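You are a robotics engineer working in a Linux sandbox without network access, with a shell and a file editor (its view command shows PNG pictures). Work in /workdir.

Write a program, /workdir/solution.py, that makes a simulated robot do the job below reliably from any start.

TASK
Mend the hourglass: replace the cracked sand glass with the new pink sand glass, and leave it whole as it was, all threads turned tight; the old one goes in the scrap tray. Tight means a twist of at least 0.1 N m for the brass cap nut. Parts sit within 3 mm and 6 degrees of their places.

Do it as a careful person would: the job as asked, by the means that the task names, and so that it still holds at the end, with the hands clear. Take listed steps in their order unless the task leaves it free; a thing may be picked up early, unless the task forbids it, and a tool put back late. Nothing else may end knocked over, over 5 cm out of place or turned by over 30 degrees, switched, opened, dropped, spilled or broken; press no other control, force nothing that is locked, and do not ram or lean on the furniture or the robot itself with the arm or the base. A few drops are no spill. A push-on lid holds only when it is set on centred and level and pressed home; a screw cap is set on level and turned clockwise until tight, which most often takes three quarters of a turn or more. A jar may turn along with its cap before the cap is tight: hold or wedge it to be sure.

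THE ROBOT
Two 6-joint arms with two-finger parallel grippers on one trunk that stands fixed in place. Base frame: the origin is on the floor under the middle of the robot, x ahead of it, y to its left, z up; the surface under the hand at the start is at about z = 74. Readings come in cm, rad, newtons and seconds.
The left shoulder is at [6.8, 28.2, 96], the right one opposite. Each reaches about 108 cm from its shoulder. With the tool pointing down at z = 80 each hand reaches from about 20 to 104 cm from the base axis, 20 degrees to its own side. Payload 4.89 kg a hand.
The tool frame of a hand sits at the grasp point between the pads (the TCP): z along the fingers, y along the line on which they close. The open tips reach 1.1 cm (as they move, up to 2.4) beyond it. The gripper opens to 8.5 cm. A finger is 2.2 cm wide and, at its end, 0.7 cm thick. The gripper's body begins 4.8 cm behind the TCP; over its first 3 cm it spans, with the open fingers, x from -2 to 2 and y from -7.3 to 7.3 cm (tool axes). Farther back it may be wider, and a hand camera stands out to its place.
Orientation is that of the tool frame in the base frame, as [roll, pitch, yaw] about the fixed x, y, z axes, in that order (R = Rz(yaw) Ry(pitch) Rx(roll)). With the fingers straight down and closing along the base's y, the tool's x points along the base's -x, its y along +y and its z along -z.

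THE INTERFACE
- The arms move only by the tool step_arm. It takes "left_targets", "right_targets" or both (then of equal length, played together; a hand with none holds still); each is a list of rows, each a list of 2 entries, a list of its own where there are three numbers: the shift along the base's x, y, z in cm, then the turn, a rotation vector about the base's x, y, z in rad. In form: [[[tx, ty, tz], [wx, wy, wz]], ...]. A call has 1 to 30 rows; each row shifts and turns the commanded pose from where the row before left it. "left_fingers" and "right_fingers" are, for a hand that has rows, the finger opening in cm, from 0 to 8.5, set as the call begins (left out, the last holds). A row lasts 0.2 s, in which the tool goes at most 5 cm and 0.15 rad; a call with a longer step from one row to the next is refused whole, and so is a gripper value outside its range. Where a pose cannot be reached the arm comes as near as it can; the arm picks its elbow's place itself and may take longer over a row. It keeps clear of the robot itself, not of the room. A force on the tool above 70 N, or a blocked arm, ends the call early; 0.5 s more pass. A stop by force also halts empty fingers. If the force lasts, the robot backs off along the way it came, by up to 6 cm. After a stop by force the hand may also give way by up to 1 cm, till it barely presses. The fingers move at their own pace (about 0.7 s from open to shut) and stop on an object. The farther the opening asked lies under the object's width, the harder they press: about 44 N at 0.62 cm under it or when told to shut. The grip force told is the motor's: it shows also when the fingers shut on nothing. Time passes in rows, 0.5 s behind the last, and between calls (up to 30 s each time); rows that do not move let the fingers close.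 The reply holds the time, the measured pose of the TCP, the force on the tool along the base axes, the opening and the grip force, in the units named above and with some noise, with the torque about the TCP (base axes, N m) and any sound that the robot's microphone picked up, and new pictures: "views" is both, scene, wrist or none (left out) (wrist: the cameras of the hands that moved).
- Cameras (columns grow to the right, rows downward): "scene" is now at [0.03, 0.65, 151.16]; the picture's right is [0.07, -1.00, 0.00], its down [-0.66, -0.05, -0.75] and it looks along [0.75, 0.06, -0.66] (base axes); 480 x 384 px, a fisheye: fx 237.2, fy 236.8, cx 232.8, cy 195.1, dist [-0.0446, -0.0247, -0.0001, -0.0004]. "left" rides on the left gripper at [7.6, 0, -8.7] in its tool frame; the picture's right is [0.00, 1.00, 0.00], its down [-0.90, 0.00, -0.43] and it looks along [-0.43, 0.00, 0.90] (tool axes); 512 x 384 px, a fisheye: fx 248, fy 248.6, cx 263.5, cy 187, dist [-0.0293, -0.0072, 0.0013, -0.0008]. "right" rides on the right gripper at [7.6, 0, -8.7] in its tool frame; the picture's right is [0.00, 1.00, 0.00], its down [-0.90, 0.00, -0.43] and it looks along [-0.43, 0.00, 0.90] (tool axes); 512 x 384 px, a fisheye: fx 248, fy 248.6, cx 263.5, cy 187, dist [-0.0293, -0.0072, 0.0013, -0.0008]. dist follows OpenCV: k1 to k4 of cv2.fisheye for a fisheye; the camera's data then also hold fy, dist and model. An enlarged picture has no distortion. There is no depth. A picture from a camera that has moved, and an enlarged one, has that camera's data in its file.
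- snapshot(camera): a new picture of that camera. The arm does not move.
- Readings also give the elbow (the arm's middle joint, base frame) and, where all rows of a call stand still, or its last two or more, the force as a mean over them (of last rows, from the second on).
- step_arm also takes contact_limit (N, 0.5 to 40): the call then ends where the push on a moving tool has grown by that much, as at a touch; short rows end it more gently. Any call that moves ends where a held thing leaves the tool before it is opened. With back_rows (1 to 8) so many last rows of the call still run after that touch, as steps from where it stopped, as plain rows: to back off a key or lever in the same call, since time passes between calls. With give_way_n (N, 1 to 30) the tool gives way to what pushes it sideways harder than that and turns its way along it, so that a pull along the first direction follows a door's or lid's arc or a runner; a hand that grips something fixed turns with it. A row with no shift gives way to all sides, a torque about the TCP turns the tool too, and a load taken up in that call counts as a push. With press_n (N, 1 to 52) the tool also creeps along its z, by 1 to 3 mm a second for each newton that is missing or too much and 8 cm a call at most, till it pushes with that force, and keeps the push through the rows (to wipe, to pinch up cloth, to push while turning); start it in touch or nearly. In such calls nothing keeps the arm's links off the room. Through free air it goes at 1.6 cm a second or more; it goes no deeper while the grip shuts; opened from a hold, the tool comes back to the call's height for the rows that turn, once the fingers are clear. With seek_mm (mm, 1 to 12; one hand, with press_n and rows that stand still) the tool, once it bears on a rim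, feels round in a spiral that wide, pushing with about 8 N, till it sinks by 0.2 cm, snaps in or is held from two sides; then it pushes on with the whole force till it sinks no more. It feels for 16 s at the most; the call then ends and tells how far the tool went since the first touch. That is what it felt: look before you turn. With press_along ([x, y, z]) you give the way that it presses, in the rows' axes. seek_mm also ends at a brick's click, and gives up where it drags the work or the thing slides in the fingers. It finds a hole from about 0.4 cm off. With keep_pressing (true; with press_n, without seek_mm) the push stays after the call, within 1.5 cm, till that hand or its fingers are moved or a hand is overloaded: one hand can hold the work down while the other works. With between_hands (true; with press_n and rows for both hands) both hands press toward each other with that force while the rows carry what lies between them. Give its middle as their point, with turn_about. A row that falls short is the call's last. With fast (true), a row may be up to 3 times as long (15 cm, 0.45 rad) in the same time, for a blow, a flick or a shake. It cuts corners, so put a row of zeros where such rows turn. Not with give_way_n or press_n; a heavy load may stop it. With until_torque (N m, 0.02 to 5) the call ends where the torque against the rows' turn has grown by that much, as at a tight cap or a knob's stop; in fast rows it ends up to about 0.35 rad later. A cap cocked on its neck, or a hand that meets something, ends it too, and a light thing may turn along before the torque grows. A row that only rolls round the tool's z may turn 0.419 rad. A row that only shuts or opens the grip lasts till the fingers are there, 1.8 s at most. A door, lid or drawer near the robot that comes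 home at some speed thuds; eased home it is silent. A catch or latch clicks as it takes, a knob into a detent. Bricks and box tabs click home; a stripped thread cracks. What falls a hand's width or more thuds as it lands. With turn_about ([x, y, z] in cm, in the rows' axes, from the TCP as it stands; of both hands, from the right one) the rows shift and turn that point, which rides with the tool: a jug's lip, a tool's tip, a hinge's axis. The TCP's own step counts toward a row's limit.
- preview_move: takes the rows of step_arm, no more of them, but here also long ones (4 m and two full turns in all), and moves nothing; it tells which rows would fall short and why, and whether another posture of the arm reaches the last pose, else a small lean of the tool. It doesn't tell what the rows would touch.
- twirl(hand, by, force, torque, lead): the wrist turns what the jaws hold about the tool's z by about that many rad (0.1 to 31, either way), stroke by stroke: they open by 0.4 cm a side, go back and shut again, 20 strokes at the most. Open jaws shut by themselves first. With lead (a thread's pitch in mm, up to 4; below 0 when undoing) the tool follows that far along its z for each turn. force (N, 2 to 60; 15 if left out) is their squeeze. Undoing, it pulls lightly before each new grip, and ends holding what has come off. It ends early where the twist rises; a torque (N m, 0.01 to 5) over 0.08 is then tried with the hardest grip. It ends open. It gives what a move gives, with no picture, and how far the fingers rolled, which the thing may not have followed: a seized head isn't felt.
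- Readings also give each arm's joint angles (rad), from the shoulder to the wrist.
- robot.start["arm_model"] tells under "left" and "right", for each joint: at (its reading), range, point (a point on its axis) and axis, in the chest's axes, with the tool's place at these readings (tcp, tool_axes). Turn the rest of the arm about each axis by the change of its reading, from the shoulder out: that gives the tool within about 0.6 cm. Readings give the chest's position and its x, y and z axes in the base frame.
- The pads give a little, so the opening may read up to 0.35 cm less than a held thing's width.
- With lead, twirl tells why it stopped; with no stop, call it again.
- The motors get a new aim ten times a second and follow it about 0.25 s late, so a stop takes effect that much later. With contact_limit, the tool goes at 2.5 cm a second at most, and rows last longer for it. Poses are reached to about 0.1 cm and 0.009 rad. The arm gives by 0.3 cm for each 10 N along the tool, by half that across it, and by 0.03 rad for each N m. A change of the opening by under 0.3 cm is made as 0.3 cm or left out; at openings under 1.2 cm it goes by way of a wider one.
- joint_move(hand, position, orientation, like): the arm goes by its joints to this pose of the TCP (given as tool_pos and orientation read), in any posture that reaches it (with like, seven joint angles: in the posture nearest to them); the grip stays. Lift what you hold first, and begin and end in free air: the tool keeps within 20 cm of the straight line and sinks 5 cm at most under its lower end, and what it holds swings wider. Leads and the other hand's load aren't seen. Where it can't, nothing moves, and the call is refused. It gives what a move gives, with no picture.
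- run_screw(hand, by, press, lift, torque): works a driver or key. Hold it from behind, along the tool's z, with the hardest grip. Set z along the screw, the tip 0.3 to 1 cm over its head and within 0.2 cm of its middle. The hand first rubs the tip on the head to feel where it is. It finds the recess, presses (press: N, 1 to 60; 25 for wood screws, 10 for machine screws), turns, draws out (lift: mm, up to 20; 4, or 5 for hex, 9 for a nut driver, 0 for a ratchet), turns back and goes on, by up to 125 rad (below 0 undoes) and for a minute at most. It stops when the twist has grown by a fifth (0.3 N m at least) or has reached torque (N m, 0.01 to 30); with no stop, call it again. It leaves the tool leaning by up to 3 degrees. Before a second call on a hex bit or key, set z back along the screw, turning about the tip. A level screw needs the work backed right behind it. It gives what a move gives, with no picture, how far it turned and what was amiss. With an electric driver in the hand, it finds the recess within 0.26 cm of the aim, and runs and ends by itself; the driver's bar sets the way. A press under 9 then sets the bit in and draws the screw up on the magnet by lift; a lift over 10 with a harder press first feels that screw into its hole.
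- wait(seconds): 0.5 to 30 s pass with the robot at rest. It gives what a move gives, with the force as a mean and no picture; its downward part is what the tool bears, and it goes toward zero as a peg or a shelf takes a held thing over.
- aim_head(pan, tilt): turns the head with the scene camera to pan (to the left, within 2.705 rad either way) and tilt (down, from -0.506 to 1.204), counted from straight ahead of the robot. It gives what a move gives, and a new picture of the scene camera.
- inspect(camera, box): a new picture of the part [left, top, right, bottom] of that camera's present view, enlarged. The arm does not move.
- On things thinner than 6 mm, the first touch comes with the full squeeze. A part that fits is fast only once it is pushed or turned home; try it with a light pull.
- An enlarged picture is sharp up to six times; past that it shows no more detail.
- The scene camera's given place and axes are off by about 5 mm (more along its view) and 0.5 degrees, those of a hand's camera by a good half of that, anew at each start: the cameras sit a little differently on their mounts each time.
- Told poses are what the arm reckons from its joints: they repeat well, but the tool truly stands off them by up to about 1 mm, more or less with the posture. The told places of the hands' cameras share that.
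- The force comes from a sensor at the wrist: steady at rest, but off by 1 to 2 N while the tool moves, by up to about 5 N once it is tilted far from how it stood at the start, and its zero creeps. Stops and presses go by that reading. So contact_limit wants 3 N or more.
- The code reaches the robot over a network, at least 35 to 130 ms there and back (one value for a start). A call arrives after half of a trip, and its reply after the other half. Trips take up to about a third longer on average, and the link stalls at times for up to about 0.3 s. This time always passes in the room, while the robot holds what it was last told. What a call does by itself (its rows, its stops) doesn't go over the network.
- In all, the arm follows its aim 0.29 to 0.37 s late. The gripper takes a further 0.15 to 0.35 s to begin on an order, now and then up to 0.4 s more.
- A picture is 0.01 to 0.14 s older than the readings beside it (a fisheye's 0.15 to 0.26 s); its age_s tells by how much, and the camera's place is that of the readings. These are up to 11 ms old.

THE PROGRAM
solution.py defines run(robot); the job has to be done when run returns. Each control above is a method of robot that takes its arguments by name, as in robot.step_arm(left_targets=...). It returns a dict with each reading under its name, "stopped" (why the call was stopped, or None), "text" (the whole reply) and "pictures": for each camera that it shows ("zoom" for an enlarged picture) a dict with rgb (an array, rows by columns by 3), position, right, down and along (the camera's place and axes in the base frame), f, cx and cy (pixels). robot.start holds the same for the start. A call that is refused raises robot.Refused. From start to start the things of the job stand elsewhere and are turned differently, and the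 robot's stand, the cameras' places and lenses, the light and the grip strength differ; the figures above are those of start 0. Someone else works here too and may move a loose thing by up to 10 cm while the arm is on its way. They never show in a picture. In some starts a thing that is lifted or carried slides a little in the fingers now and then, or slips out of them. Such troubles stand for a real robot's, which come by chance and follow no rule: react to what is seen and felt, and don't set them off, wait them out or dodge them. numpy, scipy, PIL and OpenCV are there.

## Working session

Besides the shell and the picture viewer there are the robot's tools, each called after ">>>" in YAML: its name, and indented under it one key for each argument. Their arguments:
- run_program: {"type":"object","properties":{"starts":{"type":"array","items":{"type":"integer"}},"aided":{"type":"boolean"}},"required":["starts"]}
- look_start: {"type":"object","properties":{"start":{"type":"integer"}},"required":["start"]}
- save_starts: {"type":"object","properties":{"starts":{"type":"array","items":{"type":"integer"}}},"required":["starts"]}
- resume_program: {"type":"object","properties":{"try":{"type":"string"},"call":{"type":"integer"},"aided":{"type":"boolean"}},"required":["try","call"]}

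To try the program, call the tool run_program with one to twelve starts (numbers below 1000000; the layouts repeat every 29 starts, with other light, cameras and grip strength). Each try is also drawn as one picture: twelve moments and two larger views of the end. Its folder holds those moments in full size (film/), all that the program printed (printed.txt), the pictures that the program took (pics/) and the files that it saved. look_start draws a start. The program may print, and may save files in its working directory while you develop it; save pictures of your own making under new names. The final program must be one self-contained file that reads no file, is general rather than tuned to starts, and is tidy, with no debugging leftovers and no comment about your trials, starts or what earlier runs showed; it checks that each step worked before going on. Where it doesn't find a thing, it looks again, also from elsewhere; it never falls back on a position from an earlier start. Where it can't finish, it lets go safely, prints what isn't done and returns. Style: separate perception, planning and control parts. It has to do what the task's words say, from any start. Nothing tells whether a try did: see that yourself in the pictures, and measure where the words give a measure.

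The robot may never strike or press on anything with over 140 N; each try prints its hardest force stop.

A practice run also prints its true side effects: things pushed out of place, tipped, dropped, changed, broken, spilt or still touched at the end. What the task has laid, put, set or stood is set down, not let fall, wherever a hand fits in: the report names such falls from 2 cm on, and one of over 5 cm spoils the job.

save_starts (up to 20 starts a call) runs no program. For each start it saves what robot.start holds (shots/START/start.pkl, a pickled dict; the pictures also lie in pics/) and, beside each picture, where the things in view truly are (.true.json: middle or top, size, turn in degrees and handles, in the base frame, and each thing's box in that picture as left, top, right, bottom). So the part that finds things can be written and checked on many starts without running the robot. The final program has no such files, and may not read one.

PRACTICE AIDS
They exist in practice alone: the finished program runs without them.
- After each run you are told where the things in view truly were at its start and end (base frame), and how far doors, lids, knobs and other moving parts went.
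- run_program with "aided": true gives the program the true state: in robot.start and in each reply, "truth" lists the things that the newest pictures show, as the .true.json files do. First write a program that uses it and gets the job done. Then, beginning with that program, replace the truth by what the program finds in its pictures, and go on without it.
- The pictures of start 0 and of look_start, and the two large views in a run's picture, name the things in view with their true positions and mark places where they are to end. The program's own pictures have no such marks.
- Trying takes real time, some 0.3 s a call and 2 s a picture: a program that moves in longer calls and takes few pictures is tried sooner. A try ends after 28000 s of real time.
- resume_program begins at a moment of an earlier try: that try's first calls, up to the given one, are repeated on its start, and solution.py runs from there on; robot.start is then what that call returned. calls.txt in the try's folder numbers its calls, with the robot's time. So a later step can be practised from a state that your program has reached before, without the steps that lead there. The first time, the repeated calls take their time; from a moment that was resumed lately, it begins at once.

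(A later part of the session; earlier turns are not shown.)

```bash
cd /workdir && cat src/d_finding.py src/e_planning.py
```

```text
# ---------------------------------------------------------------------------
# Perception: finding the parts
# ---------------------------------------------------------------------------

LOOSE = np.array([0.5, 0.5, 0.5, 0.1, 0.1, 0.15])
MOUNTED, RESTING, HELD, ASTRAY = "mounted", "resting", "held", "astray"
UPRIGHT, LYING, UPSIDE_DOWN = 0.0, np.pi / 2, np.pi       # postures: the tilt of a part's axis
PROPPED = (0.5, 1.0, 2.1, 2.6)                            # against something else


def posed(posture, yaw=0.0):
    return turned(UP * yaw) @ turned([0, posture, 0])


@dataclass(eq=False)
class Part:
    """A thing of the job: how it looks, where it belongs in the frame, and where it was last seen."""
    name: str
    shape: list
    state: str
    seat: np.ndarray = None
    postures: tuple = (UPRIGHT,)
    tint: tuple = None      # colour of a patch on it, the patch's height, its least and greatest area
    pose: Pose = field(default_factory=lambda: Pose(np.zeros(3)))
    misses: list = field(default_factory=list)      # places where it seemed to be, but could not be had
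    foiled: list = field(default_factory=list)      # tool axes with which the hand did not get at it

    def start_afresh(self):
        self.misses, self.foiled = [], []

    @property
    def heights(self):
        ends = [lathe.at[2] + lathe.profile[k, 1] for lathe in self.shape for k in (0, -1)]
        return min(ends), max(ends)

    @property
    def radius(self):
        return max(span(lathe.at) + lathe.profile[:, 0].max() for lathe in self.shape)

    @property
    def round_pieces(self):
        return [lathe for lathe in self.shape if span(lathe.at) == 0]

    @property
    def is_round(self):
        return len(self.round_pieces) == len(self.shape)

    @property
    def posture(self):
        return min(self.postures, key=lambda posture: abs(posture - self.pose.tilt))

    @property
    def centre(self):
        """The point of its axis by which it is looked for and placed."""
        return UP * (self.tint[1] if self.tint else np.mean(self.heights))

    @property
    def place(self):
        return self.pose.out(self.centre)

    def depth(self, axes):
        """How far it reaches under its origin when it is turned like this."""
        down = [span(axes[:, 2]), -axes[2, 2]]
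        return max((lathe.profile @ down).max() + lathe.at[2] * down[1] for lathe in self.round_pieces)

    def resting(self, place, axes):
        """Its pose when it is turned like this and rests at a place."""
        return Pose(at_height(place - axes @ self.centre, place[2] + self.depth(axes)), axes)

    def rest_at(self, pose, levels=None):
        """Takes over a pose, brought into the nearest posture, on the nearest of some levels or on its own."""
        height, self.pose, axis = self.pose.place[2], pose, pose.axes[:, 2]
        axes = aligning(axis, posed(self.posture, bearing(axis))[:, 2]) @ pose.axes
        heights = [height] if levels is None else np.array(levels) + self.depth(axes)
        self.pose = Pose(at_height(pose.place, min(heights, key=lambda z: abs(z - pose.place[2]))), axes)

    def hull(self, pose):
        """Points round its two ends."""
        return pose.out(np.vstack([circle(UP * z, self.radius) for z in self.heights]))


def tinted(view, tint):
    """Mask of the pixels of a colour, judged against the white of the table."""
    rgb = cv2.GaussianBlur(view.rgb, (0, 0), 1.0) + 1
    high, low = rgb.max(axis=2), rgb.min(axis=2)
    pale = (high - low < 0.2 * high) & (high > 100) & (high < 252)
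    rgb /= np.median(rgb[pale], axis=0) if pale.mean() > 0.02 else 180
    red, green, blue = np.moveaxis(rgb, 2, 0)
    return {"table": (rgb.min(axis=2) > 0.88 * rgb.max(axis=2)) & (green > 0.5),
            "brass": (red > 1.05 * green) & (red < 1.65 * green) & (green > 1.45 * blue) & (red > 0.25),
            "pink": (red > 1.3 * green) & (blue > 1.06 * green) & (red > 1.15 * blue),
            "red": (red > 1.3 * green) & (blue < 1.15 * green) & (blue > 0.8 * green) & (red > 0.4)}[tint]


def ground_plan(view, tint, centre, radius, step):
    """Points of the level plane round a centre, and which of them show a colour."""
    ticks = np.arange(-radius, radius, step)
    points = centre + np.stack([*np.meshgrid(ticks, ticks), np.zeros((len(ticks),) * 2)], axis=-1)
    return points, (view.sample(tinted(view, tint).astype(np.float32), view.project(points)) > 0.5).astype(np.uint8)


def patches(view, tint, centre, radius, step=0.2):
    """Pose, area and (short, long) sides of each patch of a colour on the level of centre, nearest first."""
    points, mask = ground_plan(view, tint, centre, radius, step)
    mask = cv2.morphologyEx(mask, cv2.MORPH_CLOSE, np.ones((3, 3), np.uint8))
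    found = []
    for outline in cv2.findContours(mask, cv2.RETR_EXTERNAL, cv2.CHAIN_APPROX_SIMPLE)[0]:
        middle, sides, angle = cv2.minAreaRect(outline)
        pose = Pose.upright(points[0, 0] + step * np.r_[middle, 0], np.radians(angle + 90 * (sides[0] > sides[1])))
        found.append((pose, cv2.contourArea(cv2.convexHull(outline)) * step ** 2, np.sort(sides) * step))
    return sorted(found, key=lambda patch: span(patch[0].place - centre))


class EdgeMaps:
    """Edges of a view by their direction, spread out so that a coarse grid of poses cannot miss them."""

    def __init__(self, view, spread):
        self.view = view
        angles = np.arange(8) * np.pi / 8
        along_x, along_y = view.slopes
        across = np.array([np.linalg.norm(along_x * np.cos(a) + along_y * np.sin(a), axis=2) for a in angles])
        beliefs = view.belief(0.6 * np.maximum(across - np.roll(across, 4, axis=0), 0))
        beliefs *= across > 0.9 * across.max(axis=0)
        disc = cv2.getStructuringElement(cv2.MORPH_ELLIPSE, (2 * spread + 1,) * 2)
        self.maps = np.array([cv2.GaussianBlur(cv2.dilate(layer.astype(np.float32), disc), (0, 0), spread / 2)
                              for layer in beliefs])

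    def scores(self, shape, pose, shifts):
        trace = Trace(self.view, shape, pose)
        some = slice(None, None, len(trace.points) // 150 + 1)
        normals = trace.normals[some]
        layers = np.round(np.arctan2(normals[:, 1], normals[:, 0]) * 8 / np.pi).astype(int) % 8
        pixels = np.round(self.view.project(pose.out(trace.points[some]) + shifts[:, None])).astype(int)
        inside = np.all((pixels >= 0) & (pixels < self.view.size), axis=-1)
        pixels *= inside[..., None]
        return (self.maps[layers, pixels[..., 1], pixels[..., 0]] * inside).sum(axis=1) / (len(layers) + 15)


edge_maps = lru_cache(maxsize=4)(EdgeMaps)


def scan(view, part, place, radius, turns, count):
    """The likeliest few poses of a part that rests within a radius of a place, turned in one of these ways."""
    scale = view.scale(place + UP * part.heights[1])
    step = max(radius / 50, 2.5 / scale)
    maps = edge_maps(view, int(0.6 * step * scale) + 1)
    ticks = np.arange(-int(radius / step), int(radius / step) + 1) * step
    shifts = np.array([(x, y, 0) for x in ticks for y in ticks if np.hypot(x, y) <= radius])
    tile = 0.25 * np.linalg.norm(place + UP * part.heights[1] - view.camera().place)
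    tiles = np.round(shifts / tile) * tile
    scores = np.zeros((len(shifts), len(turns)))
    for middle in np.unique(tiles, axis=0):
        own = np.all(tiles == middle, axis=1)
        for k, axes in enumerate(turns):
            scores[own, k] = maps.scores(part.round_pieces, part.resting(place + middle, axes), shifts[own] - middle)
    poses = []
    for _ in range(count):
        best, k = np.unravel_index(np.argmax(scores), scores.shape)
        scores[np.linalg.norm(shifts - shifts[best], axis=1) < 4 * step] = 0
        spins = [0.0] if part.is_round else np.radians(np.arange(-60, 60, 3))
        spun = [part.resting(place + shifts[best], turns[k] @ turned(UP * spin)) for spin in spins]
        poses.append(max(spun, key=lambda pose: maps.scores(part.shape, pose, np.zeros((1, 3)))[0]))
    return poses, step


def confirmed(fit, part, score=0.33, share=0.2):
    """Whether a fit shows the part: its outline and, if it is upright, most of what is in sight at its three posts."""
    at_posts = sorted(found for name, found in fit.support.items() if name[:-1] in ("nut", "stud", "hole")) or [0.0]
    return (fit.score > score and fit.points > 50
            and (part.is_round or fit.pose.tilt > 1.0 or at_posts[len(at_posts) // 2] > share))


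def is_sure(fit, part):
    return fit is not None and confirmed(fit, part, 0.45, 0.33)


def best_of(fits, part, score=0.33):
    """The best fit that shows the part, or None. One that rests on few edges counts for less."""
    return max((fit for fit in fits if fit and confirmed(fit, part, score)),
               key=lambda fit: fit.score * min(fit.points / 150, 1.0) ** 0.5, default=None)


def resting(view):
    """How far the fit of a thing that rests on a known level may shift and turn."""
    return np.array([1.0, 1.0, view.doubt, 0.002, 0.002, 0.1])


def track(view, part, score=0.33):
    """The part's fit if it is still about where it was."""
    return best_of([fit_shape([view], part.shape, part.pose, resting(view), 0.35 + view.doubt)], part, score)


def spot(view, part, centre, radius, levels, taken=(), postures=(UPRIGHT,), freedom=None):
    """The best fit of the part on one of these levels within a radius of centre, but outside the taken discs."""
    freedom = resting(view) if freedom is None else freedom
    fits = []
    for level in levels:
        areas = [(at_height(centre, level), radius, 3)]
        if part.tint and radius > 2.5:
            tint, height, least, most = part.tint
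            areas = [(at_height(patch.place, level), 1.5, 1)
                     for patch, area, _ in patches(view, tint, at_height(centre, level + height), radius + 2)
                     if least < area < most and view.shows(patch.place[None]).all()][:6]
        for (place, reach, count), posture in product(areas, postures):
            yaws = [part.pose.yaw] if posture in (UPRIGHT, UPSIDE_DOWN) else np.arange(32) * TURN / 32
            poses, step = scan(view, part, place, reach, [posed(posture, yaw) for yaw in yaws], count)
            if posture == LYING:
                poses += [pose @ Pose(UP * sum(part.heights), posed(UPSIDE_DOWN)) for pose in poses]
            fits += [fit_shape([view], part.shape, pose, freedom, 1.5 * step + freedom[2]) for pose in poses]
    places = (fit.pose.out(part.centre) for fit in fits)
    return best_of([fit for fit, place in zip(fits, places) if span(place - centre) < radius + 1.0
                    and all(span(place - middle) > size for middle, size in taken)], part)


def spot_stray(view, scene, part, centre):
    """The best fit of a part that may rest anywhere round a centre, in any posture."""
    taken, frame, fits = scene.taken(part) + [(place, 2.0) for place in part.misses], scene.frame, []
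    if part is not frame:
        view.blockers.append(([Lathe("frame", [(frame.radius + 0.6, 0), (frame.radius, PLATE_TOP)])], frame.pose))
        if part in scene.nuts and scene.plate.state == MOUNTED:
            fits.append(spot(view, part, frame.place, frame.radius - 1.0, [scene.plate_level], taken, part.postures))
        taken.append((frame.place, frame.radius))
    return best_of(fits + [spot(view, part, centre, 22.0, scene.levels(), taken, part.postures)], part)


def fit_loose(view, part, pivot):
    """The fit of a part that may have shifted or spun from its pose, or swung about the place and y axis of a pivot."""
    fit = best_of([fit_shape([view], part.shape, part.pose, LOOSE, reach) for reach in (0.25, 0.7)], part)
    if is_sure(fit, part):
        return fit
    local = pivot.inverse() @ part.pose
    starts = [pivot.nudged(np.r_[-UP * slide, pivot.axes[:, 1] * swing]) @ local
              for slide in (0.0, 0.6, 1.2) for swing in (0.0, -0.15, 0.15, -0.35, 0.35)]
    if not part.is_round:
        starts += [part.pose @ Pose.upright(np.zeros(3), spin) for spin in np.radians(np.arange(-60, 60, 8))]
    return best_of([fit_shape([view], part.shape, start, LOOSE, 0.5) for start in starts] + [fit], part)


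def spot_hanging(view, plate, frame):
    """The fit of the plate if it hangs on a stud by the ring on its underside."""
    hooks = [(frame.out(post + UP * STUD_TOP), posed(1.36, frame.yaw + bearing(post) + side))
             for post in POSTS for side in np.linspace(-1.5, 1.5, 21)]
    return best_of([fit_shape([view], plate.round_pieces, Pose(stud + axes @ [2.05, 0.0, 1.5], axes), LOOSE, 0.8)
                    for stud, axes in hooks], plate)


def nut_height(view, nut, seat):
    """How high a nut is over its seat, or None if it is not on its stud."""
    freedom = np.array([0.04, 0.04, 0.3, 0.01, 0.01, 0.0])
    fit = best_of([fit_shape([view], nut.shape, seat.shifted(UP * raised), freedom, 0.2)
                   for raised in np.linspace(0, THREAD, 3)], nut)
    return fit and fit.pose.place[2] - seat.place[2]


def stud_offset(view, seat):
    """How far from a nut's seat its bare stud really is, which the plate's loose fit hides. None if it is not seen."""
    freedom = np.array([0.3, 0.3, 0.02, 0.002, 0.002, 0.0])
    fit = max((fit_shape([view], stud_shape(STUD_TOP - PLATE_TOP), seat.shifted(shift), freedom, 0.25)
               for shift in (np.zeros(3), *circle(np.zeros(3), 0.18, 6))), key=lambda fit: fit.score)
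    return at_height(fit.pose.place - seat.place, 0.0) if fit.score > 0.3 else None


def spot_tray(view, centre, radius):
    """Pose of the red scrap tray, whose foot is on the level of centre."""
    found = patches(view, "red", centre + UP * (TRAY_RIM - 0.7), radius, 0.3)
    trays = [(np.abs(sides - TRAY_SIZE).max(), pose) for pose, _, sides in found]
    misfit, pose = min(trays, key=lambda tray: tray[0], default=(np.inf, None))
    return Pose(at_height(pose.place, centre[2]), pose.axes) if misfit < 4.0 else None


def bare_table(view, centre, radius):
    """Points on the level of the table, and how far inside (below zero: outside) its bare top each is."""
    step = 0.5
    points, mask = ground_plan(view, "table", centre, radius, step)
    mask = cv2.morphologyEx(cv2.medianBlur(mask, 3), cv2.MORPH_OPEN, np.ones((9, 9), np.uint8))
    mask[[0, -1]] = mask[:, [0, -1]] = 0
    inside, outside = (cv2.distanceTransform(side, cv2.DIST_L2, 5) for side in (mask, 1 - mask))
    return points.reshape(-1, 3), step * (inside - outside).ravel()


def calibrate(views, part, mount_freedom):
    """Corrects the mount error that these views of a standing part share. Returns whether they then agree."""
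    mount_error, level = views[0].mount_error, part.pose.place[2]
    singles = [spot(view, part, part.pose.place, 7 * mount_freedom[0], [level]) for view in views]
    pairs = [(view, fit) for view, fit in zip(views, singles) if fit]
    if len(pairs) < max(2, len(views) - 1):
        return False
    system = np.vstack([np.c_[np.eye(3)[:, :2], -view.camera().axes * mount_freedom[:3]] for view, _ in pairs]
                       + [np.c_[np.zeros((3, 2)), 0.03 * np.eye(3)]])
    seen = np.concatenate([fit.pose.place - UP * level for _, fit in pairs] + [np.zeros(3)])
    solution = np.linalg.lstsq(system, seen, rcond=None)[0]
    before, pose = mount_error.copy(), Pose.upright([*solution[:2], level], pairs[0][1].pose.yaw)
    mount_error[:3] += solution[2:] * mount_freedom[:3]
    for reach in (0.25, 0.1):
        fit = fit_shape(views, part.shape, pose, np.array([1.0, 1.0, 0.01, 0.002, 0.002, 0.1]), reach, mount_freedom)
        mount_error += fit.mount_change
        pose = fit.pose
    if fit.score < 0.8 * np.mean([single.score for _, single in pairs]):
        mount_error[:] = before
        return False
    part.rest_at(pose)
    return True


class Scene:
    """What is known of the things on the table."""

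    def __init__(self, table_level):
        self.table_level = table_level
        self.table = self.tray = None
        any_way, not_on_its_head = (UPRIGHT, LYING, UPSIDE_DOWN), (UPRIGHT, LYING)
        self.frame = Part("hourglass", [], RESTING)
        self.plate = Part("end plate", plate_shape(), MOUNTED, UP * PLATE_TOP, any_way)
        self.nuts = [Part("cap nut", nut_shape(), MOUNTED, post + UP * PLATE_TOP, any_way, ("brass", 1.2, 1.0, 12.0))
                     for post in POSTS]
        self.old_glass = Part("cracked glass", glass_shape(pink=False), MOUNTED, UP * GLASS_SEAT, not_on_its_head)
        self.new_glass = Part("pink glass", glass_shape(pink=True), RESTING, UP * GLASS_SEAT, not_on_its_head,
                              ("pink", 2.5, 5.0, 45.0))
        self.note(self.frame, RESTING)

    @property
    def board_level(self):
        return self.table_level + BOARD_THICKNESS

    @property
    def plate_level(self):
        return self.frame.pose.place[2] + PLATE_TOP

    def levels(self, place=None):
        """The levels on which a thing may rest, anywhere or under a point."""
        if place is None:
            return [self.table_level, self.board_level]
        if place[2] > self.plate_level and span(place - self.frame.place) < self.frame.radius:
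            return [self.plate_level]
        if self.in_tray(place):
            return [self.board_level + TRAY_FLOOR]
        return [self.table_level] * int(self.room(place) > -2.0) + [self.board_level] * int(self.room(place) < 2.0)

    def room(self, place):
        """How far inside the bare part of the table a place is."""
        points, bare = self.table
        return bare[np.argmin(np.linalg.norm(points - place, axis=1))]

    def set_table_level(self, level):
        shift, self.table_level = UP * (level - self.table_level), level
        self.tray = self.tray.shifted(shift)
        for part in self.loose():
            part.pose = part.pose.shifted(shift)

    def note(self, part, state):
        part.state = state
        self.frame.shape = frame_shape(self.plate.state == MOUNTED,
                                       [k for k, nut in enumerate(self.nuts) if nut.state == MOUNTED])

    def loose(self, but=None):
        """The parts that rest somewhere by themselves."""
        return [part for part in (self.frame, self.plate, *self.nuts, self.old_glass, self.new_glass)
                if part.state == RESTING and part is not but]

    def taken(self, but):
        """Discs round the other parts, so that they are not mistaken for this one."""
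        seats = [self.seat(nut).place for nut in self.nuts if nut.state == MOUNTED and but in self.nuts]
        return [(place, 1.5) for place in seats + [part.place for part in self.loose(but)]]

    def seat(self, part, frame=None):
        return (frame or self.frame.pose) @ Pose(part.seat)

    def in_tray(self, place):
        return np.all(np.abs(self.tray.into(place)[:2]) < TRAY_SIZE / 2 - 1.0)

    def obstacles(self, margin, but=None):
        """Middle, radius and top of upright cylinders that hold the loose parts and the tray's walls."""
        found = []
        for part in self.loose(but):
            hull = part.hull(part.pose)
            middle, top = hull.mean(axis=0), hull[:, 2].max()
            if part is self.frame and self.plate.state == MOUNTED:
                found += [(part.pose.out(lathe.at), 1.1, top) for lathe in part.shape
                          if lathe.at[2] + lathe.profile[-1, 1] > STUD_TOP]
                top = self.plate_level
            found.append((middle, max(span(point - middle) for point in hull), top))
        for way in circle(np.zeros(3), 1.0, 40):
            wall = self.tray.out(way / np.abs(way[:2] / (TRAY_SIZE / 2)).max())
            found.append((wall, 1.2, wall[2] + TRAY_RIM))
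        return [(middle, radius + margin, top + 0.4 * margin) for middle, radius, top in found]


# ---------------------------------------------------------------------------
# Planning
# ---------------------------------------------------------------------------

FINGERS_DOWN = np.diag([-1.0, 1.0, -1.0])
FINGER_REACH = 2.42     # of the nearly shut fingers, beyond the TCP
FINGER_HALF_WIDTH = 1.1
OPEN = 8.5


@dataclass
class Grip:
    """How a part is held."""
    height: float       # over the part's origin, of the point of its axis at which the fingers aim
    beyond: float       # how far that point lies beyond the TCP
    open: float         # opening on the way in and out
    shut: float         # opening asked for to hold it
    width: float        # opening that it then reads
    stand_off: float    # from how far before the grasp the part is looked at
    lean: float = 0.0   # of the hand; below zero its camera is on the upper side
    play: float = 0.07  # how far the part may be off that lean when it goes into the frame
    sides: tuple = (0.0,)   # angles that may be between the hand's heading and the axis of a lying part


@dataclass
class Grips:
    """The grips for a part. A toppled one is stood up by quarter turns between two opposite leans of the hand."""
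    usual: Grip
    from_above: Grip = None     # it lies, and is to be laid elsewhere
    to_stand_up: Grip = None    # it lies
    to_lay_down: Grip = None    # it is upside down


NUT_GRIP = Grip(1.17, 1.58, 3.2, 1.7, 2.05, 4.5)
KNOB_GRIP = Grip(0.8, 1.8, 3.6, 1.4, 2.0, 5.5, play=0.45)
GLASS_GRIP = Grip(10.09, 1.1, 5.9, 4.2, 4.75, 7.0, np.radians(17.5))
GLASS_GRIPS = Grips(GLASS_GRIP, replace(GLASS_GRIP, height=2.9, lean=0.0), replace(GLASS_GRIP, lean=np.radians(-55)))
GRIPS = {"cap nut": Grips(NUT_GRIP, replace(NUT_GRIP, open=3.6, sides=np.radians([0, 90, 15, -15, 75, 105])),
                          replace(NUT_GRIP, height=0.56, beyond=2.42, lean=np.radians(-55)),
                          replace(NUT_GRIP, height=0.47, beyond=1.49, lean=np.radians(35))),
         "end plate": Grips(KNOB_GRIP, Grip(-0.6, 6.3, 3.6, 0.6, 1.15, 5.5, sides=(np.pi / 2,)),
                            replace(KNOB_GRIP, height=1.0, lean=np.radians(-78)),
                            Grip(-1.5, 2.05, 6.6, 4.5, 5.15, 5.5, np.radians(12))),
         "hourglass": Grips(replace(KNOB_GRIP, height=PLATE_TOP + KNOB_GRIP.height, shut=0.0)),
         "cracked glass": GLASS_GRIPS,
         "pink glass": GLASS_GRIPS}


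def pointing(yaw=0.0, lean=0.0):
    """Tool axes with the fingers down, leaning so that they point towards the heading yaw."""
    return turned(UP * yaw) @ turned([0, -lean, 0]) @ FINGERS_DOWN


def levelled(axes):
    return aligning(axes[:, 2], -UP) @ axes


def lean_of(axes):
    return angle_between(axes[:, 2], -UP)


def way_out(axes):
    """The direction in which a hand leaves a part."""
    return UP if lean_of(axes) < 0.8 else -axes[:, 2]


def grasp(grip, pose, axes):
    """Tool pose for a grip on a part. A hand that leans more takes it higher, so that the fingertips reach no lower."""
    raised = FINGER_HALF_WIDTH * np.sin(max(lean_of(axes) - abs(grip.lean), 0.0))
    return Pose(pose.out(UP * grip.height) + UP * raised - axes[:, 2] * grip.beyond, axes)


def grasp_choices(part, outward, scene):
    """Grips and grasps of a resting part in which the hand is clear of the other things, the handiest first."""
    grips, leans, choices = GRIPS[part.name], np.arange(0, 0.75, 0.1), []
    grip = {UPRIGHT: grips.usual, LYING: grips.from_above, UPSIDE_DOWN: grips.to_lay_down}[part.posture]
    sides, leans = [(side, abs(side)) for side in np.arange(-11, 12) * 0.25], leans[leans + grip.lean < 0.8]
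    if part.posture == LYING:
        along = wrapped(bearing(part.pose.axes[:, 2]) - outward)
        sides = [(side, abs(side) + 3 * rank) for rank, offset in enumerate(grip.sides)
                 for side in wrapped(along + offset + np.array([0.0, np.pi])) if abs(side) < 2.8]
        leans = np.r_[leans, -leans[1:]]
        choices += [(0.0, grips.to_stand_up, along, 0.0)] * int(abs(along) < 0.7 and abs(part.pose.tilt - LYING) < 0.2)
    choices += [(awkward + 12 * abs(lean), grip, side, lean) for (side, awkward), lean in product(sides, leans)]
    for margin, off_centre in product((0.3, 0.0, -0.2), (0.0, 0.5, -0.5)):
        obstacles = scene.obstacles(margin, part)
        for _, grip, side, lean in sorted(choices, key=lambda choice: choice[0]):
            goal = grasp(grip, part.pose, pointing(outward + side, grip.lean + lean))
            goal = goal.shifted(off_centre * heading(outward + side))
            is_new = all(np.linalg.norm(turn_between(goal.axes, axes)) > 0.22 for axes in part.foiled)
            if is_new and is_clear(goal.out(hand_hull(grip.open, grip.width)), obstacles):
                yield grip, goal


def axes_in_frame(part, frame, outward):
    """Tool axes for a part in the frame. For a glass, leaning over one post keeps the finger links off the others."""
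    lean = GRIPS[part.name].usual.lean
    return pointing(outward + wrapped(frame.yaw + np.pi - outward, TURN / 3) if lean else outward, lean)


def is_fit_for_frame(grip, hold):
    """Whether a part that is held like this can be put into the frame."""
    ideal = grasp(grip, Pose(np.zeros(3)), pointing(0.0, grip.lean)).inverse()
    point = UP * grip.height
    return (angle_between(hold.axes[:, 2], ideal.axes[:, 2]) < grip.play
            and np.linalg.norm(hold.out(point) - ideal.out(point)) < 0.9)


def setting(hold, pose, axes, keyed=False):
    """Tool pose, near these axes, that brings the held part onto the axis of a pose and, if keyed, to its turn."""
    axes = pose.axes @ hold.axes.T if keyed else aligning(axes @ hold.axes[:, 2], pose.axes[:, 2]) @ axes
    return Pose(pose.place - axes @ hold.place, axes)


@lru_cache
def hand_hull(opening, gap=0.0):
    """Points of fingers, gripper, camera and wrist in the tool frame, but for a gap between the fingers."""
    tips, links = opening / 2 + 1.0, 4.6 + 0.32 * opening
    depths, widths, lengths = zip((-22.0, 12.0, 12.0), (-17.0, 5.0, 5.0), (-12.0, 4.5, 4.5), (-7.5, 4.4, links),
                                  (-5.5, 2.2, links), (-3.5, 2.0, links), (-1.5, 2.0, (tips + links) / 2 + 0.5),
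                                  (0.0, 1.1, tips + 0.5), (FINGER_REACH, 1.1, tips))
    points = [(a * np.interp(z, depths, widths), y, z) for z in np.linspace(depths[0], depths[-1], 17)
              for a in (-1, 0, 1) for b in (-1, 1)
              for y in b * np.linspace(gap / 2 * (z > -4), np.interp(z, depths, lengths), 3)]
    points += [(x, y, z) for x in (5.0, 7.6, 10.2) for y in (-2.6, 0.0, 2.6) for z in (-7.0, -12.0)]
    return np.array(points)


def is_clear(points, obstacles):
    for middle, radius, top in obstacles:
        low = points[points[:, 2] < top]
        if np.any(np.linalg.norm((low - middle)[:, :2], axis=1) < radius):
            return False
    return True


def crossing(points, start, goal, floor, obstacles):
    """The lowest ends, over two poses and not under floor, of a straight way that takes these tool points clear."""
    turn = turn_between(start.axes, goal.axes)
    shares = np.linspace(0, 1, int(span(goal.place - start.place) + 8 * np.linalg.norm(turn)) + 2)
    while True:
        first, last = (Pose(at_height(pose.place, max(pose.place[2], floor)), pose.axes) for pose in (start, goal))
        swept = [first.nudged(share * np.r_[last.place - first.place, turn]).out(points) for share in shares]
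        if is_clear(np.vstack(swept), obstacles):
            return first, last
        floor = max(floor, min(start.place[2], goal.place[2])) + 1.0


def free_spot(table, wish, room, taken, within):
    """The point of the bare table nearest to a wish with this much room, outside some discs and inside others."""
    points, bare = table
    good = bare >= room
    for middle, radius in taken:
        good &= np.linalg.norm((points - middle)[:, :2], axis=1) >= radius
    for middle, radius in within:
        good &= np.linalg.norm((points - middle)[:, :2], axis=1) <= radius
    if not good.any():
        raise Trouble("there is no free spot on the table")
    return points[good][np.argmin(np.linalg.norm((points[good] - wish)[:, :2], axis=1))]


def clear_of(place, middle, distance):
    """The point nearest to a place that keeps a distance from a middle."""
    return place + heading(bearing(place - middle)) * max(distance - span(place - middle), 0.0)


def tray_spots(tray, root):
    """Places on the tray's floor, from near its middle to its corner next to an arm's root."""
    corner = np.r_[np.sign(tray.into(root)[:2]) * (TRAY_SIZE / 2 - 3.8), 0.0]
    return [tray.out(share * corner + UP * TRAY_FLOOR) for share in (0.3, 0.65, 1.0)]
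```

```bash
cd /workdir && cat src/f_control.py src/g_skills.py
```

```text
# ---------------------------------------------------------------------------
# Control: the robot's head and hands
# ---------------------------------------------------------------------------

STILL = [[0.0, 0.0, 0.0], [0.0, 0.0, 0.0]]


class Link:
    """Passes calls to the robot and keeps its newest readings."""

    def __init__(self, robot):
        self.robot, self.readings, self.at_rest = robot, dict(robot.start), True

    def call(self, control, **arguments):
        try:
            reply = getattr(self.robot, control)(**arguments)
        except self.robot.Refused as refusal:
            raise Trouble(f"the robot refused {control}: {refusal}") from refusal
        if control != "preview_move":
            self.readings.update(reply)
            self.at_rest = control not in ("step_arm", "aim_head")
        return reply

    def enlarge(self, camera, lens, pose, points):
        """An enlarged picture of the part of a fisheye camera's view that holds these points."""
        if not self.at_rest:
            self.call("wait", seconds=0.5)
        local = pose.into(points)
        off_axis = np.maximum(np.linalg.norm(local[:, :2], axis=1), 1e-6)
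        angle = np.minimum(np.arctan2(off_axis, local[:, 2]), 0.9)
        angle *= np.polyval([*lens.get("dist", [])[::-1], 1], angle ** 2)
        pixels = [lens["cx"], lens["cy"]] + lens["f"] * local[:, :2] * (angle / off_axis)[:, None]
        size = np.array(np.shape(lens["rgb"])[1::-1]) - 1
        half = np.clip(np.ptp(pixels, axis=0).max() / 2 + 8, 45, size.min() / 2)
        middle = np.clip((pixels.min(axis=0) + pixels.max(axis=0)) / 2, half, size - half)
        box = [int(value) for value in (*(middle - half), *(middle + half))]
        return self.call("inspect", camera=camera, box=box)["pictures"]["zoom"]


class Head:
    def __init__(self, link):
        self.link, self.lens = link, link.readings["pictures"]["scene"]

    def look(self, centre, radius):
        """Turns to a point and returns a view of the level disc round it."""
        sight = centre - camera_pose(self.lens).place
        self.lens = self.link.call("aim_head", pan=float(bearing(sight)),
                                   tilt=float(np.arctan2(-sight[2], span(sight))))["pictures"]["scene"]
        picture = self.link.enlarge("scene", self.lens, camera_pose(self.lens), circle(centre, radius))
        return View(picture, np.zeros(6), 0.8)


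class Hand:
    def __init__(self, link, name):
        self.link, self.name = link, name
        self.lens = link.readings["pictures"][name]
        self.mount = self.pose.inverse() @ camera_pose(self.lens)
        self.mount_error, self.calibrated = np.zeros(6), False
        model = link.readings["arm_model"][name]
        self.root = np.array(model["point"][0]) + link.readings["chest position"]
        self.wrist_sense = np.sign(np.dot(model["axis"][-1], self.pose.axes[:, 2]))
        self.part = self.grip = self.hold = None    # what it carries, how, and that part's pose in the tool frame

    def reading(self, what):
        return self.link.readings[f"{self.name}_{what}"]

    @property
    def pose(self):
        return Pose(np.array(self.reading("tool_pos"), float),
                    Rotation.from_euler("xyz", self.reading("orientation")).as_matrix())

    @property
    def opening(self):
        return self.reading("grip_width")

    @property
    def roll(self):
        """Angle of the wrist, clockwise from the middle of its range."""
        return self.wrist_sense * self.reading("joint angles")[-1]

    def felt_twist(self, count):
        """Mean of some readings of the torque with which the fingers, at rest, turn something clockwise."""
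        return np.mean([self.link.call("wait", seconds=0.5)[f"{self.name}_moment"][2] for _ in range(count)])

    def outward(self, point):
        return bearing(point - self.root)

    def look(self, points):
        picture = self.link.enlarge(self.name, self.lens, self.pose @ self.mount, points)
        self.check_grip()
        return View(picture, self.mount_error, 0.04 if self.calibrated else 0.4,
                    camera_pose(picture) @ self.mount.inverse(), self.opening)

    def unwinding(self, goal):
        """The turn to the middle of the wrist's range, if the direct turn to a goal would pass its end."""
        return UP * self.roll * (abs(self.roll - turn_between(self.pose.axes, goal.axes)[2]) > 2.9)

    def reaches(self, goal, spare=1.5):
        shift, first = goal.place + spare * heading(self.outward(goal.place)) - self.pose.place, self.unwinding(goal)
        rows = np.array([[np.zeros(3), first], [shift, turn_between(turned(first) @ self.pose.axes, goal.axes)]])
        return "fall short" not in self.link.call("preview_move", **{f"{self.name}_targets": rows.tolist()})["text"]

    def first_in_reach(self, goals):
        for goal in goals:
            if self.reaches(goal):
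                return goal
        raise Trouble(f"a place is out of the {self.name} arm's reach")

    def drawn_in(self, goal):
        """The pose itself if it is in reach, else one that is nearer to the arm's root."""
        poses = (goal.shifted(-back * heading(self.outward(goal.place))) for back in np.arange(0, 21, 3))
        return next((pose for pose in poses if span(pose.place - self.root) < 72 or self.reaches(pose, 0.5)), goal)

    def is_gripping(self):
        return abs(self.opening - self.grip.width) < 0.6 and self.reading("grip_force") > 3

    def check_grip(self):
        if self.part and not self.is_gripping():
            part, self.part = self.part, None
            part.pose, part.state = self.pose @ self.hold, ASTRAY
            raise Trouble(f"the {part.name} has left the fingers")

    def play(self, rows, fingers=None, **limits):
        """Runs rows. Returns whether one of the limits ended them; any other stop is trouble."""
        for first in range(0, len(rows), 30):
            arguments = {f"{self.name}_targets": np.array(rows[first:first + 30], float).tolist(), **limits}
            if fingers is not None:
                arguments[f"{self.name}_fingers"] = float(fingers)
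            stop = self.link.call("step_arm", **arguments)["stopped"]
            self.check_grip()
            if stop and limits and ("changed by" in stop or "torque grew" in stop):
                return True
            if stop:
                raise Trouble(f"the {self.name} arm was stopped ({stop})")
        return False

    def set_fingers(self, opening):
        self.play([STILL], opening)

    def go(self, goal, pace=3.0, fingers=None, touch=None):
        """Goes straight to a pose, pace cm in a row. Returns whether it met a force of touch on the way."""
        shift, turn = goal.place - self.pose.place, turn_between(self.pose.axes, goal.axes)
        count = int(max(np.linalg.norm(shift) / pace, np.linalg.norm(turn) / 0.14)) + 1
        limits = {"contact_limit": touch} if touch else {}
        return self.play([[shift / count, turn / count]] * count, fingers, **limits)

    def rise(self, height, pace=1.0, touch=None):
        return self.go(self.pose.shifted(UP * height), pace, touch=touch)

    def settle(self, goal, point=np.zeros(3), within=0.06):
        """Corrects the pose until a point of the tool frame is where the goal puts it."""
        for _ in range(3):
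            if span(goal.out(point) - self.pose.out(point)) < within and abs(goal.place[2] - self.pose.place[2]) < 0.15:
                break
            self.go(goal, 0.5)

    def swing(self, angle, rise=0.0, pace=0.41, about=None, **limits):
        """Turns clockwise, seen from above, about the vertical through the TCP or another point."""
        count = int(abs(angle) / (pace if about is None else min(pace, 0.14))) + 1
        arm = np.zeros(3) if about is None else self.pose.place - about
        path = np.array([turned(-UP * angle * k / count) @ arm for k in range(count + 1)])
        return self.play([[step + UP * rise / count, -UP * angle / count] for step in np.diff(path, axis=0)], **limits)

    def wind(self, roll):
        """Rolls the wrist to this angle."""
        axis, angle = self.pose.axes[:, 2], roll - self.roll
        if lean_of(self.pose.axes) < 0.02:
            axis = -UP
        count = int(abs(angle) / 0.41) + 1
        self.play([[np.zeros(3), axis * angle / count]] * count)


# ---------------------------------------------------------------------------
# Control: skills that join looking, planning and moving
# ---------------------------------------------------------------------------

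TABLE_MIDDLE = np.array([76.0, 0.0, 74.0])      # roughly: where to look first
TABLE_RADIUS = 42.0
REST = {"left": Pose(np.array([46.0, 38.0, 110.0]), FINGERS_DOWN),
        "right": Pose(np.array([46.0, -38.0, 110.0]), FINGERS_DOWN)}
FREE_HEIGHT = 25.0      # over the table: there the empty hand passes over everything
EASY_REACH = 78.0       # from an arm's root: there the hand stands upright with room to spare
MOUNT_DOUBT = np.array([0.3, 0.3, 0.3, 0.006, 0.006, 0.006])
FEELERS = [np.zeros(3), np.zeros(3), *circle(np.zeros(3), 0.09, 4)]


class Workshop:
    def __init__(self, robot):
        self.link = Link(robot)
        self.head, self.left, self.right = Head(self.link), Hand(self.link, "left"), Hand(self.link, "right")
        self.scene = Scene(TABLE_MIDDLE[2])
        self.bad_spots = []

    # Moving about

    def cross(self, hand, goal, fingers=None):
        """Up, and across to a pose over the goal: high with an empty hand, no higher than needed with a part."""
        points, floor = hand_hull(max(hand.opening, fingers or 0)), self.scene.table_level + FREE_HEIGHT
        heavy = hand.part is self.scene.frame
        if hand.part:
            carried = hand.part.hull(hand.hold)
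            points, fingers = np.vstack([points, carried]), None
            floor = self.scene.board_level + (0.9 if heavy else 4.5) + goal.place[2] - goal.out(carried)[:, 2].min()
        if span(goal.place - hand.pose.place) < 3:
            floor = 0.0
        table = (TABLE_MIDDLE, np.inf, self.scene.table_level + 0.8)
        first, last = crossing(points, hand.pose, goal, floor, self.scene.obstacles(1.5) + [table])
        pace, climb = 2.0 if hand.part else 4.0, first.place[2] - hand.pose.place[2]
        if climb > 0.3:
            within = hand.drawn_in(first)
            if span(within.place - first.place) > 0:
                hand.rise(min(climb, 5.0), pace)
            hand.go(within, pace)
        if hand.go(hand.drawn_in(last), 0.7 if heavy else pace, fingers, touch=8 * heavy):
            raise Trouble("the hourglass met something on its way")

    def travel(self, hand, goal, fingers=None):
        if goal is not REST[hand.name]:
            self.make_way_for(hand)
        if hand.unwinding(goal).any():
            self.cross(hand, hand.pose.nudged(np.r_[np.zeros(3), hand.unwinding(goal)]))
        self.cross(hand, goal, fingers)
        for pose in (goal.shifted(UP * min(hand.pose.place[2] - goal.place[2], 5.0)), goal):
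            if np.linalg.norm(pose.place - hand.pose.place) > 0.4 and hand.go(pose, 1.0, touch=6):
                raise Trouble("something is in the hand's way")

    def withdraw(self, hand):
        if np.linalg.norm(hand.pose.place - REST[hand.name].place) > 1:
            self.travel(hand, REST[hand.name])

    def make_way_for(self, hand):
        self.withdraw(self.right if hand is self.left else self.left)

    # Looking

    def view_round(self, hand, part, points):
        """A view of these points that knows what may hide the part."""
        view = hand.look(points)
        if part.state == HELD:
            return view
        view.blockers = [(other.shape, other.pose) for other in self.scene.loose(part)
                         if other is not self.scene.frame or part.state == RESTING]
        if hand.part:
            solid = [Lathe("held", lathe.profile[1:-1], lathe.at) for lathe in hand.part.round_pieces]
            view.blockers.append((solid, view.tool @ hand.hold))
        return view

    def view_of(self, hand, part, margin=0.6):
        return self.view_round(hand, part, np.vstack([circle(point, margin, 4) for point in part.hull(part.pose)]))

    def measure(self, hand, part, thorough=False):
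        """Updates the pose of a resting part from where the hand is now. Returns whether it was there."""
        view, levels = self.view_of(hand, part), self.scene.levels(part.place)
        fit = track(view, part)
        if thorough or not is_sure(fit, part):
            where = (view, part, part.place, 4.0, levels, self.scene.taken(part))
            fit = best_of([fit, spot(*where, part.postures)], part)
            leaning = spot(*where, (UPRIGHT,) if fit or part is self.scene.frame else (UPRIGHT, *PROPPED), LOOSE)
            if leaning and leaning.score > (fit.score + 0.1 if fit else 0.38):
                part.pose = leaning.pose
                return True
        if fit:
            part.rest_at(fit.pose, levels)
        return fit is not None

    def measure_stud(self, hand, seat):
        offset = stud_offset(hand.look(circle(seat.place, 1.0)), seat)
        if offset is not None:
            self.scene.frame.pose = self.scene.frame.pose.shifted(offset)

    def views_from_afar(self, hand, part):
        """Views, each with its middle: of the part's last place from several sides, along the table, from the head."""
        last = at_height(part.place, self.scene.table_level)
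        stations = [(last, side) for side in (0.0, 0.9, -0.9, 2.0, -2.0)]
        stations += [(at_height(TABLE_MIDDLE + [-4, y, 0], last[2]), 0.0) for y in (0, 20, -20, 40, -40)]
        for centre, side in stations if not hand.part or hand.part in self.scene.nuts else ():
            yaw = hand.outward(centre) + side
            self.travel(hand, hand.drawn_in(Pose(centre + UP * 36 - 9 * heading(yaw), pointing(yaw))), OPEN)
            yield self.view_round(hand, part, circle(centre, 24.0)), centre
        self.withdraw(hand)
        yield self.head.look(TABLE_MIDDLE, TABLE_RADIUS), last

    def search(self, hand, part):
        """Looks for a part that is not where it was."""
        scene = self.scene
        scene.note(part, RESTING)
        for view, centre in self.views_from_afar(hand, part):
            fit = spot_stray(view, scene, part, centre)
            if fit:
                part.rest_at(fit.pose, scene.levels(fit.pose.out(part.centre)))
                if view.tool is None or self.measure(hand, part, thorough=True):
                    return
        scene.note(part, ASTRAY)
        part.start_afresh()
        raise Trouble(f"the {part.name} is nowhere to be seen")

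    def find(self, hand, part, vantage, fingers=None):
        """Brings the hand to vantage(pose of the part) and measures the resting part from there."""
        self.make_way_for(hand)
        searched = False
        for _ in range(6):
            if part.state == ASTRAY:
                self.search(hand, part)
                searched = True
            before = part.pose
            self.travel(hand, vantage(before), fingers)
            if not self.measure(hand, part, thorough=searched):
                part.misses += [part.place] * searched
                self.scene.note(part, ASTRAY)
            elif (span(part.place - before.out(part.centre)) < 1.5
                  and angle_between(part.pose.axes[:, 2], before.axes[:, 2]) < 0.3):
                return
        raise Trouble(f"the {part.name} cannot be made out")

    def look_at_frame(self, hand):
        def vantage(frame):
            choices = (pointing(hand.outward(frame.place), lean) for lean in np.arange(0, 0.7, 0.1))
            return hand.first_in_reach(Pose(frame.out(UP * STUD_TOP) - 7.0 * axes[:, 2], axes) for axes in choices)

        self.find(hand, self.scene.frame, vantage, OPEN)

    def look_for_tray(self):
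        """With the head, past the withdrawn hands."""
        for hand in (self.left, self.right):
            self.withdraw(hand)
        seen = spot_tray(self.head.look(self.scene.tray.place, 26.0), self.scene.tray.place, 26.0)
        if not seen:
            raise Trouble("the tray is nowhere to be seen")
        return seen

    def calibrate(self, hand):
        """Learns how the hand's camera really sits, from views all round the frame."""
        frame = self.scene.frame
        self.look_at_frame(hand)
        views = []
        for roll in (-2.1, 2.1, 0.0):
            hand.wind(roll)
            views.append(self.view_of(hand, frame, 1.5))
        hand.go(hand.drawn_in(hand.pose.shifted(6.0 * (UP - heading(hand.outward(frame.pose.place))))))
        views.append(self.view_of(hand, frame, 1.5))
        if not calibrate(views, frame, MOUNT_DOUBT):
            raise Trouble(f"the views of the {hand.name} camera do not agree")
        hand.calibrated = True

    def check_hold(self, hand):
        """Measures how the held part sits in the fingers."""
        part = hand.part
        part.pose = hand.pose @ hand.hold
        view = self.view_of(hand, part, 1.2)
        fit = fit_loose(view, part, view.tool @ Pose(UP * min(hand.grip.beyond, 2.0)))
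        if not fit:
            raise Trouble(f"the {part.name} cannot be made out in the fingers")
        part.pose, hand.hold = fit.pose, view.tool.inverse() @ fit.pose

    # Taking

    def close_on(self, hand, part, grip, hardest=False):
        hand.grip = grip
        hand.set_fingers(0.0 if hardest else grip.shut)
        if not hand.is_gripping():
            raise Trouble(f"the fingers missed the {part.name}")

    def note_taken(self, hand, part):
        hand.part, hand.hold = part, hand.pose.inverse() @ part.pose
        part.start_afresh()
        self.scene.note(part, HELD)

    def take(self, hand, part, grip, goal):
        """Comes onto a part and shuts the fingers on it."""
        way = way_out(goal.axes)
        near = goal.shifted(way * min((hand.pose.place - goal.place) @ way, 4.5))
        if hand.go(near, 1.0, grip.open, touch=5) or hand.go(goal, 0.5, touch=4):
            short = (hand.pose.place - goal.place) @ way
            if short > 0.5:
                raise Trouble(f"the fingers came down on the {part.name}")
            goal = goal.shifted(way * (short + 0.2))
        hand.settle(goal)
        self.close_on(hand, part, grip)
        self.note_taken(hand, part)

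    def pick_up(self, hand, part, bound_for):
        """Lifts a loose part as it rests, in a grasp that also reaches the place that it is bound for."""
        def choice():
            for grip, goal in grasp_choices(part, hand.outward(part.place), self.scene):
                before = goal.shifted(way_out(goal.axes) * grip.stand_off)
                onward = bound_for is None or hand.reaches(goal.shifted(bound_for - part.pose.place + UP * 4.0), 2.5)
                if onward and hand.reaches(before):
                    return grip, goal, before
            part.misses.append(part.place)
            self.scene.note(part, ASTRAY)
            raise Trouble(f"the {hand.name} hand cannot get at the {part.name}")

        try:
            self.find(hand, part, lambda _: choice()[2], GRIPS[part.name].usual.open)
            grip, goal, before = choice()
            if np.linalg.norm(turn_between(hand.pose.axes, goal.axes)) > 0.4:
                self.travel(hand, before)
            self.take(hand, part, grip, goal)
        except Trouble:
            part.foiled += [hand.pose.axes] * (part.state == RESTING)
            raise
        hand.rise(0.9 + max(self.scene.board_level + part.depth(part.pose.axes) - part.pose.place[2], 0.0), 0.4)

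    def fetch(self, hand, part, bound_for=None):
        """Ends with a loose part upright in the hand. One that has toppled is first stood up."""
        for _ in range(6):
            if hand.part is not part:
                self.pick_up(hand, part, bound_for)
            self.check_hold(hand)
            if hand.grip is GRIPS[part.name].usual:
                return
            self.turn_over(hand)
        raise Trouble(f"the {part.name} does not stay upright")

    def mend_hold(self, hand):
        """Takes the held part anew from a free spot if it sits too badly in the fingers to go into the frame."""
        part = hand.part
        if not is_fit_for_frame(hand.grip, hand.hold):
            self.park(hand, part.place)
            self.fetch(hand, part)

    def is_in_frame(self, hand, part):
        """Whether the plate or a glass is seen on or about its seat. If so, its pose is updated."""
        scene, last = self.scene, part.pose
        if part.state in (RESTING, HELD):
            return False
        if part.state == MOUNTED:
            self.look_at_frame(hand)
            last = scene.seat(part)
        part.pose = seat = scene.seat(part)
        if part.state == MOUNTED and part is scene.plate:
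            return True
        self.travel(hand, Pose(scene.frame.pose.place + [-3.0, 0.0, 25.8], FINGERS_DOWN), OPEN)
        view = self.view_of(hand, part, 0.6 * part.radius)
        fit = track(view, part)
        if fit and fit.score > 0.4:
            part.rest_at(fit.pose)
            return True
        part.pose = seat.shifted(UP * 1.2)
        fit = fit_loose(view, part, Pose(seat.place))
        if part is scene.plate:
            fit = best_of([fit, spot_hanging(view, part, scene.frame.pose)], part)
        part.pose = fit.pose if fit else last
        if not fit:
            scene.note(part, ASTRAY)
        return fit is not None

    def unhook(self, hand, plate):
        """Takes the plate by its rim from the stud on which it hangs."""
        grip, axis, outward = GRIPS[plate.name].from_above, plate.pose.axes[:, 2], hand.outward(plate.place)
        yaw = outward + wrapped(bearing(axis) + grip.sides[0] - outward, np.pi)
        goal = grasp(grip, plate.pose, aligning(heading(bearing(axis)), axis) @ pointing(yaw))
        self.travel(hand, goal.shifted(UP * grip.stand_off), grip.open)
        self.take(hand, plate, grip, goal)
        hand.rise(0.6, 0.2)
        hand.go(hand.pose.shifted(3.0 * axis), 0.5)

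    def take_out(self, hand, part):
        """Lifts the plate or a glass clear of the studs, or fetches it if it is no longer in the frame."""
        in_frame = self.is_in_frame(hand, part)
        if in_frame and part.posture == LYING:
            self.unhook(hand, part)
        if not in_frame or hand.part:
            return self.fetch(hand, part)
        frame, grip = self.scene.frame.pose, GRIPS[part.name].usual
        goal = grasp(grip, part.pose, axes_in_frame(part, frame, hand.outward(frame.place)))
        self.travel(hand, Pose(at_height(goal.place, frame.place[2] + 22.5), goal.axes), grip.open)
        self.take(hand, part, grip, goal)
        if hand.rise(frame.place[2] + STUD_TOP + 1.0 - part.pose.place[2] - part.heights[0], 0.5, touch=6):
            raise Trouble(f"the {part.name} does not come out")
        self.check_hold(hand)

    # Setting down

    def lower(self, hand, goal):
        """Lowers the held part onto the goal until it bears. Returns how far over the goal it does."""
        for _ in range(3):
            before = hand.pose.place[2]
            if not hand.go(goal.shifted(UP * -0.6), 0.12, touch=5 if hand.part is self.scene.frame else 3):
                return -0.6
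            if hand.pose.place[2] < goal.place[2] + 0.25 or hand.pose.place[2] > before - 0.15:
                break
        return hand.pose.place[2] - goal.place[2]

    def let_go(self, hand, state, clear=5.0):
        part, hand.part = hand.part, None
        part.pose = hand.pose @ hand.hold
        self.scene.note(part, state)
        hand.set_fingers(hand.grip.open)
        hand.go(hand.pose.shifted(way_out(hand.pose.axes) * clear), 1.0)

    def set_down(self, hand, pose, axes, keyed=False):
        """Sets the held part down in a pose, lets go and makes sure that it stays."""
        part = hand.part
        for _ in range(3):
            self.travel(hand, setting(hand.hold, pose.shifted(UP * 1.2), axes, keyed))
            self.check_hold(hand)
            goal = setting(hand.hold, pose, axes, keyed)
            hand.go(goal.shifted(UP * 0.8), 0.5, touch=6)
            if abs(self.lower(hand, goal)) < 0.55:
                break
        else:
            self.bad_spots.append((pose.place, 5.0))
            raise Trouble(f"the {part.name} found no footing")
        self.let_go(hand, RESTING, hand.grip.stand_off)
        part.rest_at(part.pose, [pose.place[2] - part.depth(pose.axes)])
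        if not self.measure(hand, part):
            self.scene.note(part, ASTRAY)
            raise Trouble(f"the {part.name} is not where it was set down")

    def parking(self, hand, wish):
        """A place on the bare table where the hand can come at its part again."""
        scene, part = self.scene, hand.part
        taken = [(other.place, other.radius + (13.0 if other.heights[1] > 5 else part.radius + 4.5))
                 for other in scene.loose()]
        place = free_spot(scene.table, wish, part.radius + 2.5, taken + self.bad_spots, [(hand.root, EASY_REACH)])
        return at_height(place, scene.table_level)

    def park(self, hand, wish):
        place = self.parking(hand, wish)
        self.set_down(hand, hand.part.resting(place, np.eye(3)), pointing(hand.outward(place), hand.grip.lean))

    def turning_place(self, hand):
        """A free place, and a heading, at which the held part can be laid and then be stood up."""
        part, grip, inward = hand.part, GRIPS[hand.part.name].to_stand_up, -np.sign(hand.root[1])
        for ahead, aside, swerve in product((50, 44), range(0, 50, 7), (0.3, 0.0, -0.3, 0.7, -0.7)):
            place = self.parking(hand, hand.root + [ahead, inward * aside, 0.0])
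            yaw = hand.outward(place) + swerve * inward
            lying = part.resting(place, posed(LYING, yaw))
            goal = grasp(grip, lying, pointing(yaw, grip.lean))
            before = goal.shifted(way_out(goal.axes) * grip.stand_off)
            hull = np.vstack([part.hull(lying), goal.out(hand_hull(grip.open)), before.out(hand_hull(grip.open))])
            on_table = self.scene.room(lying.out(UP * part.heights[1])) > 1.0
            if on_table and is_clear(hull, self.scene.obstacles(1.5)) and hand.reaches(before):
                return place, yaw
        raise Trouble(f"there is no room to stand the {part.name} up")

    def turn_over(self, hand):
        """Sets down a toppled part, one step nearer to standing upright."""
        part, grip, grips = hand.part, hand.grip, GRIPS[hand.part.name]
        place, yaw = self.turning_place(hand)
        if grip is grips.to_stand_up:
            turn, axes = posed(UPRIGHT), pointing(yaw, grip.lean + LYING)
        elif grip is grips.to_lay_down:
            turn, axes = posed(LYING, yaw + np.pi), pointing(yaw, grip.lean - LYING)
        else:
            turn, axes = posed(LYING, yaw), turned(UP * (yaw - bearing(part.pose.axes[:, 2]))) @ hand.pose.axes
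        self.set_down(hand, part.resting(place, turn), axes)

    def insert(self, hand, rest, lead_in, clear, aside=0.0):
        """Brings the held part over the frame and lowers it until it bears, at the height rest over its seat.

        It is looked at from the height clear, with the hand aside if the part would hide the frame,
        and goes straight down from the height lead_in.
        """
        scene, part = self.scene, hand.part

        def over(frame, height):
            seat, axes = scene.seat(part, frame), axes_in_frame(part, frame, hand.outward(frame.place))
            if not part.is_round:
                spin = bearing(axes @ hand.hold.axes[:, 0]) - seat.yaw
                seat = Pose.upright(seat.place, seat.yaw + spin - wrapped(spin, TURN / 3))
            return setting(hand.hold, seat.shifted(UP * height), axes, keyed=not part.is_round)

        for feeler in FEELERS:
            self.find(hand, scene.frame, lambda frame: over(frame, clear).shifted(
                aside * heading(hand.outward(frame.place))))
            if aside:
                self.travel(hand, over(scene.frame.pose, clear))
            self.check_hold(hand)
            if not is_fit_for_frame(hand.grip, hand.hold):
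                raise Trouble(f"the {part.name} has slid in the fingers")
            if part in scene.nuts:
                self.measure_stud(hand, scene.seat(part))
            above, goal = (over(scene.frame.pose, height).shifted(feeler) for height in (lead_in, rest))
            hand.go(over(scene.frame.pose, clear), 0.5)
            if not hand.go(above, 0.5, touch=4):
                hand.settle(above, hand.hold.place, 0.05)
                if abs(self.lower(hand, goal)) < 0.25:
                    return
            hand.rise(over(scene.frame.pose, clear).place[2] - hand.pose.place[2], 0.5, touch=8)
        raise Trouble(f"the {part.name} does not go into its place")
```

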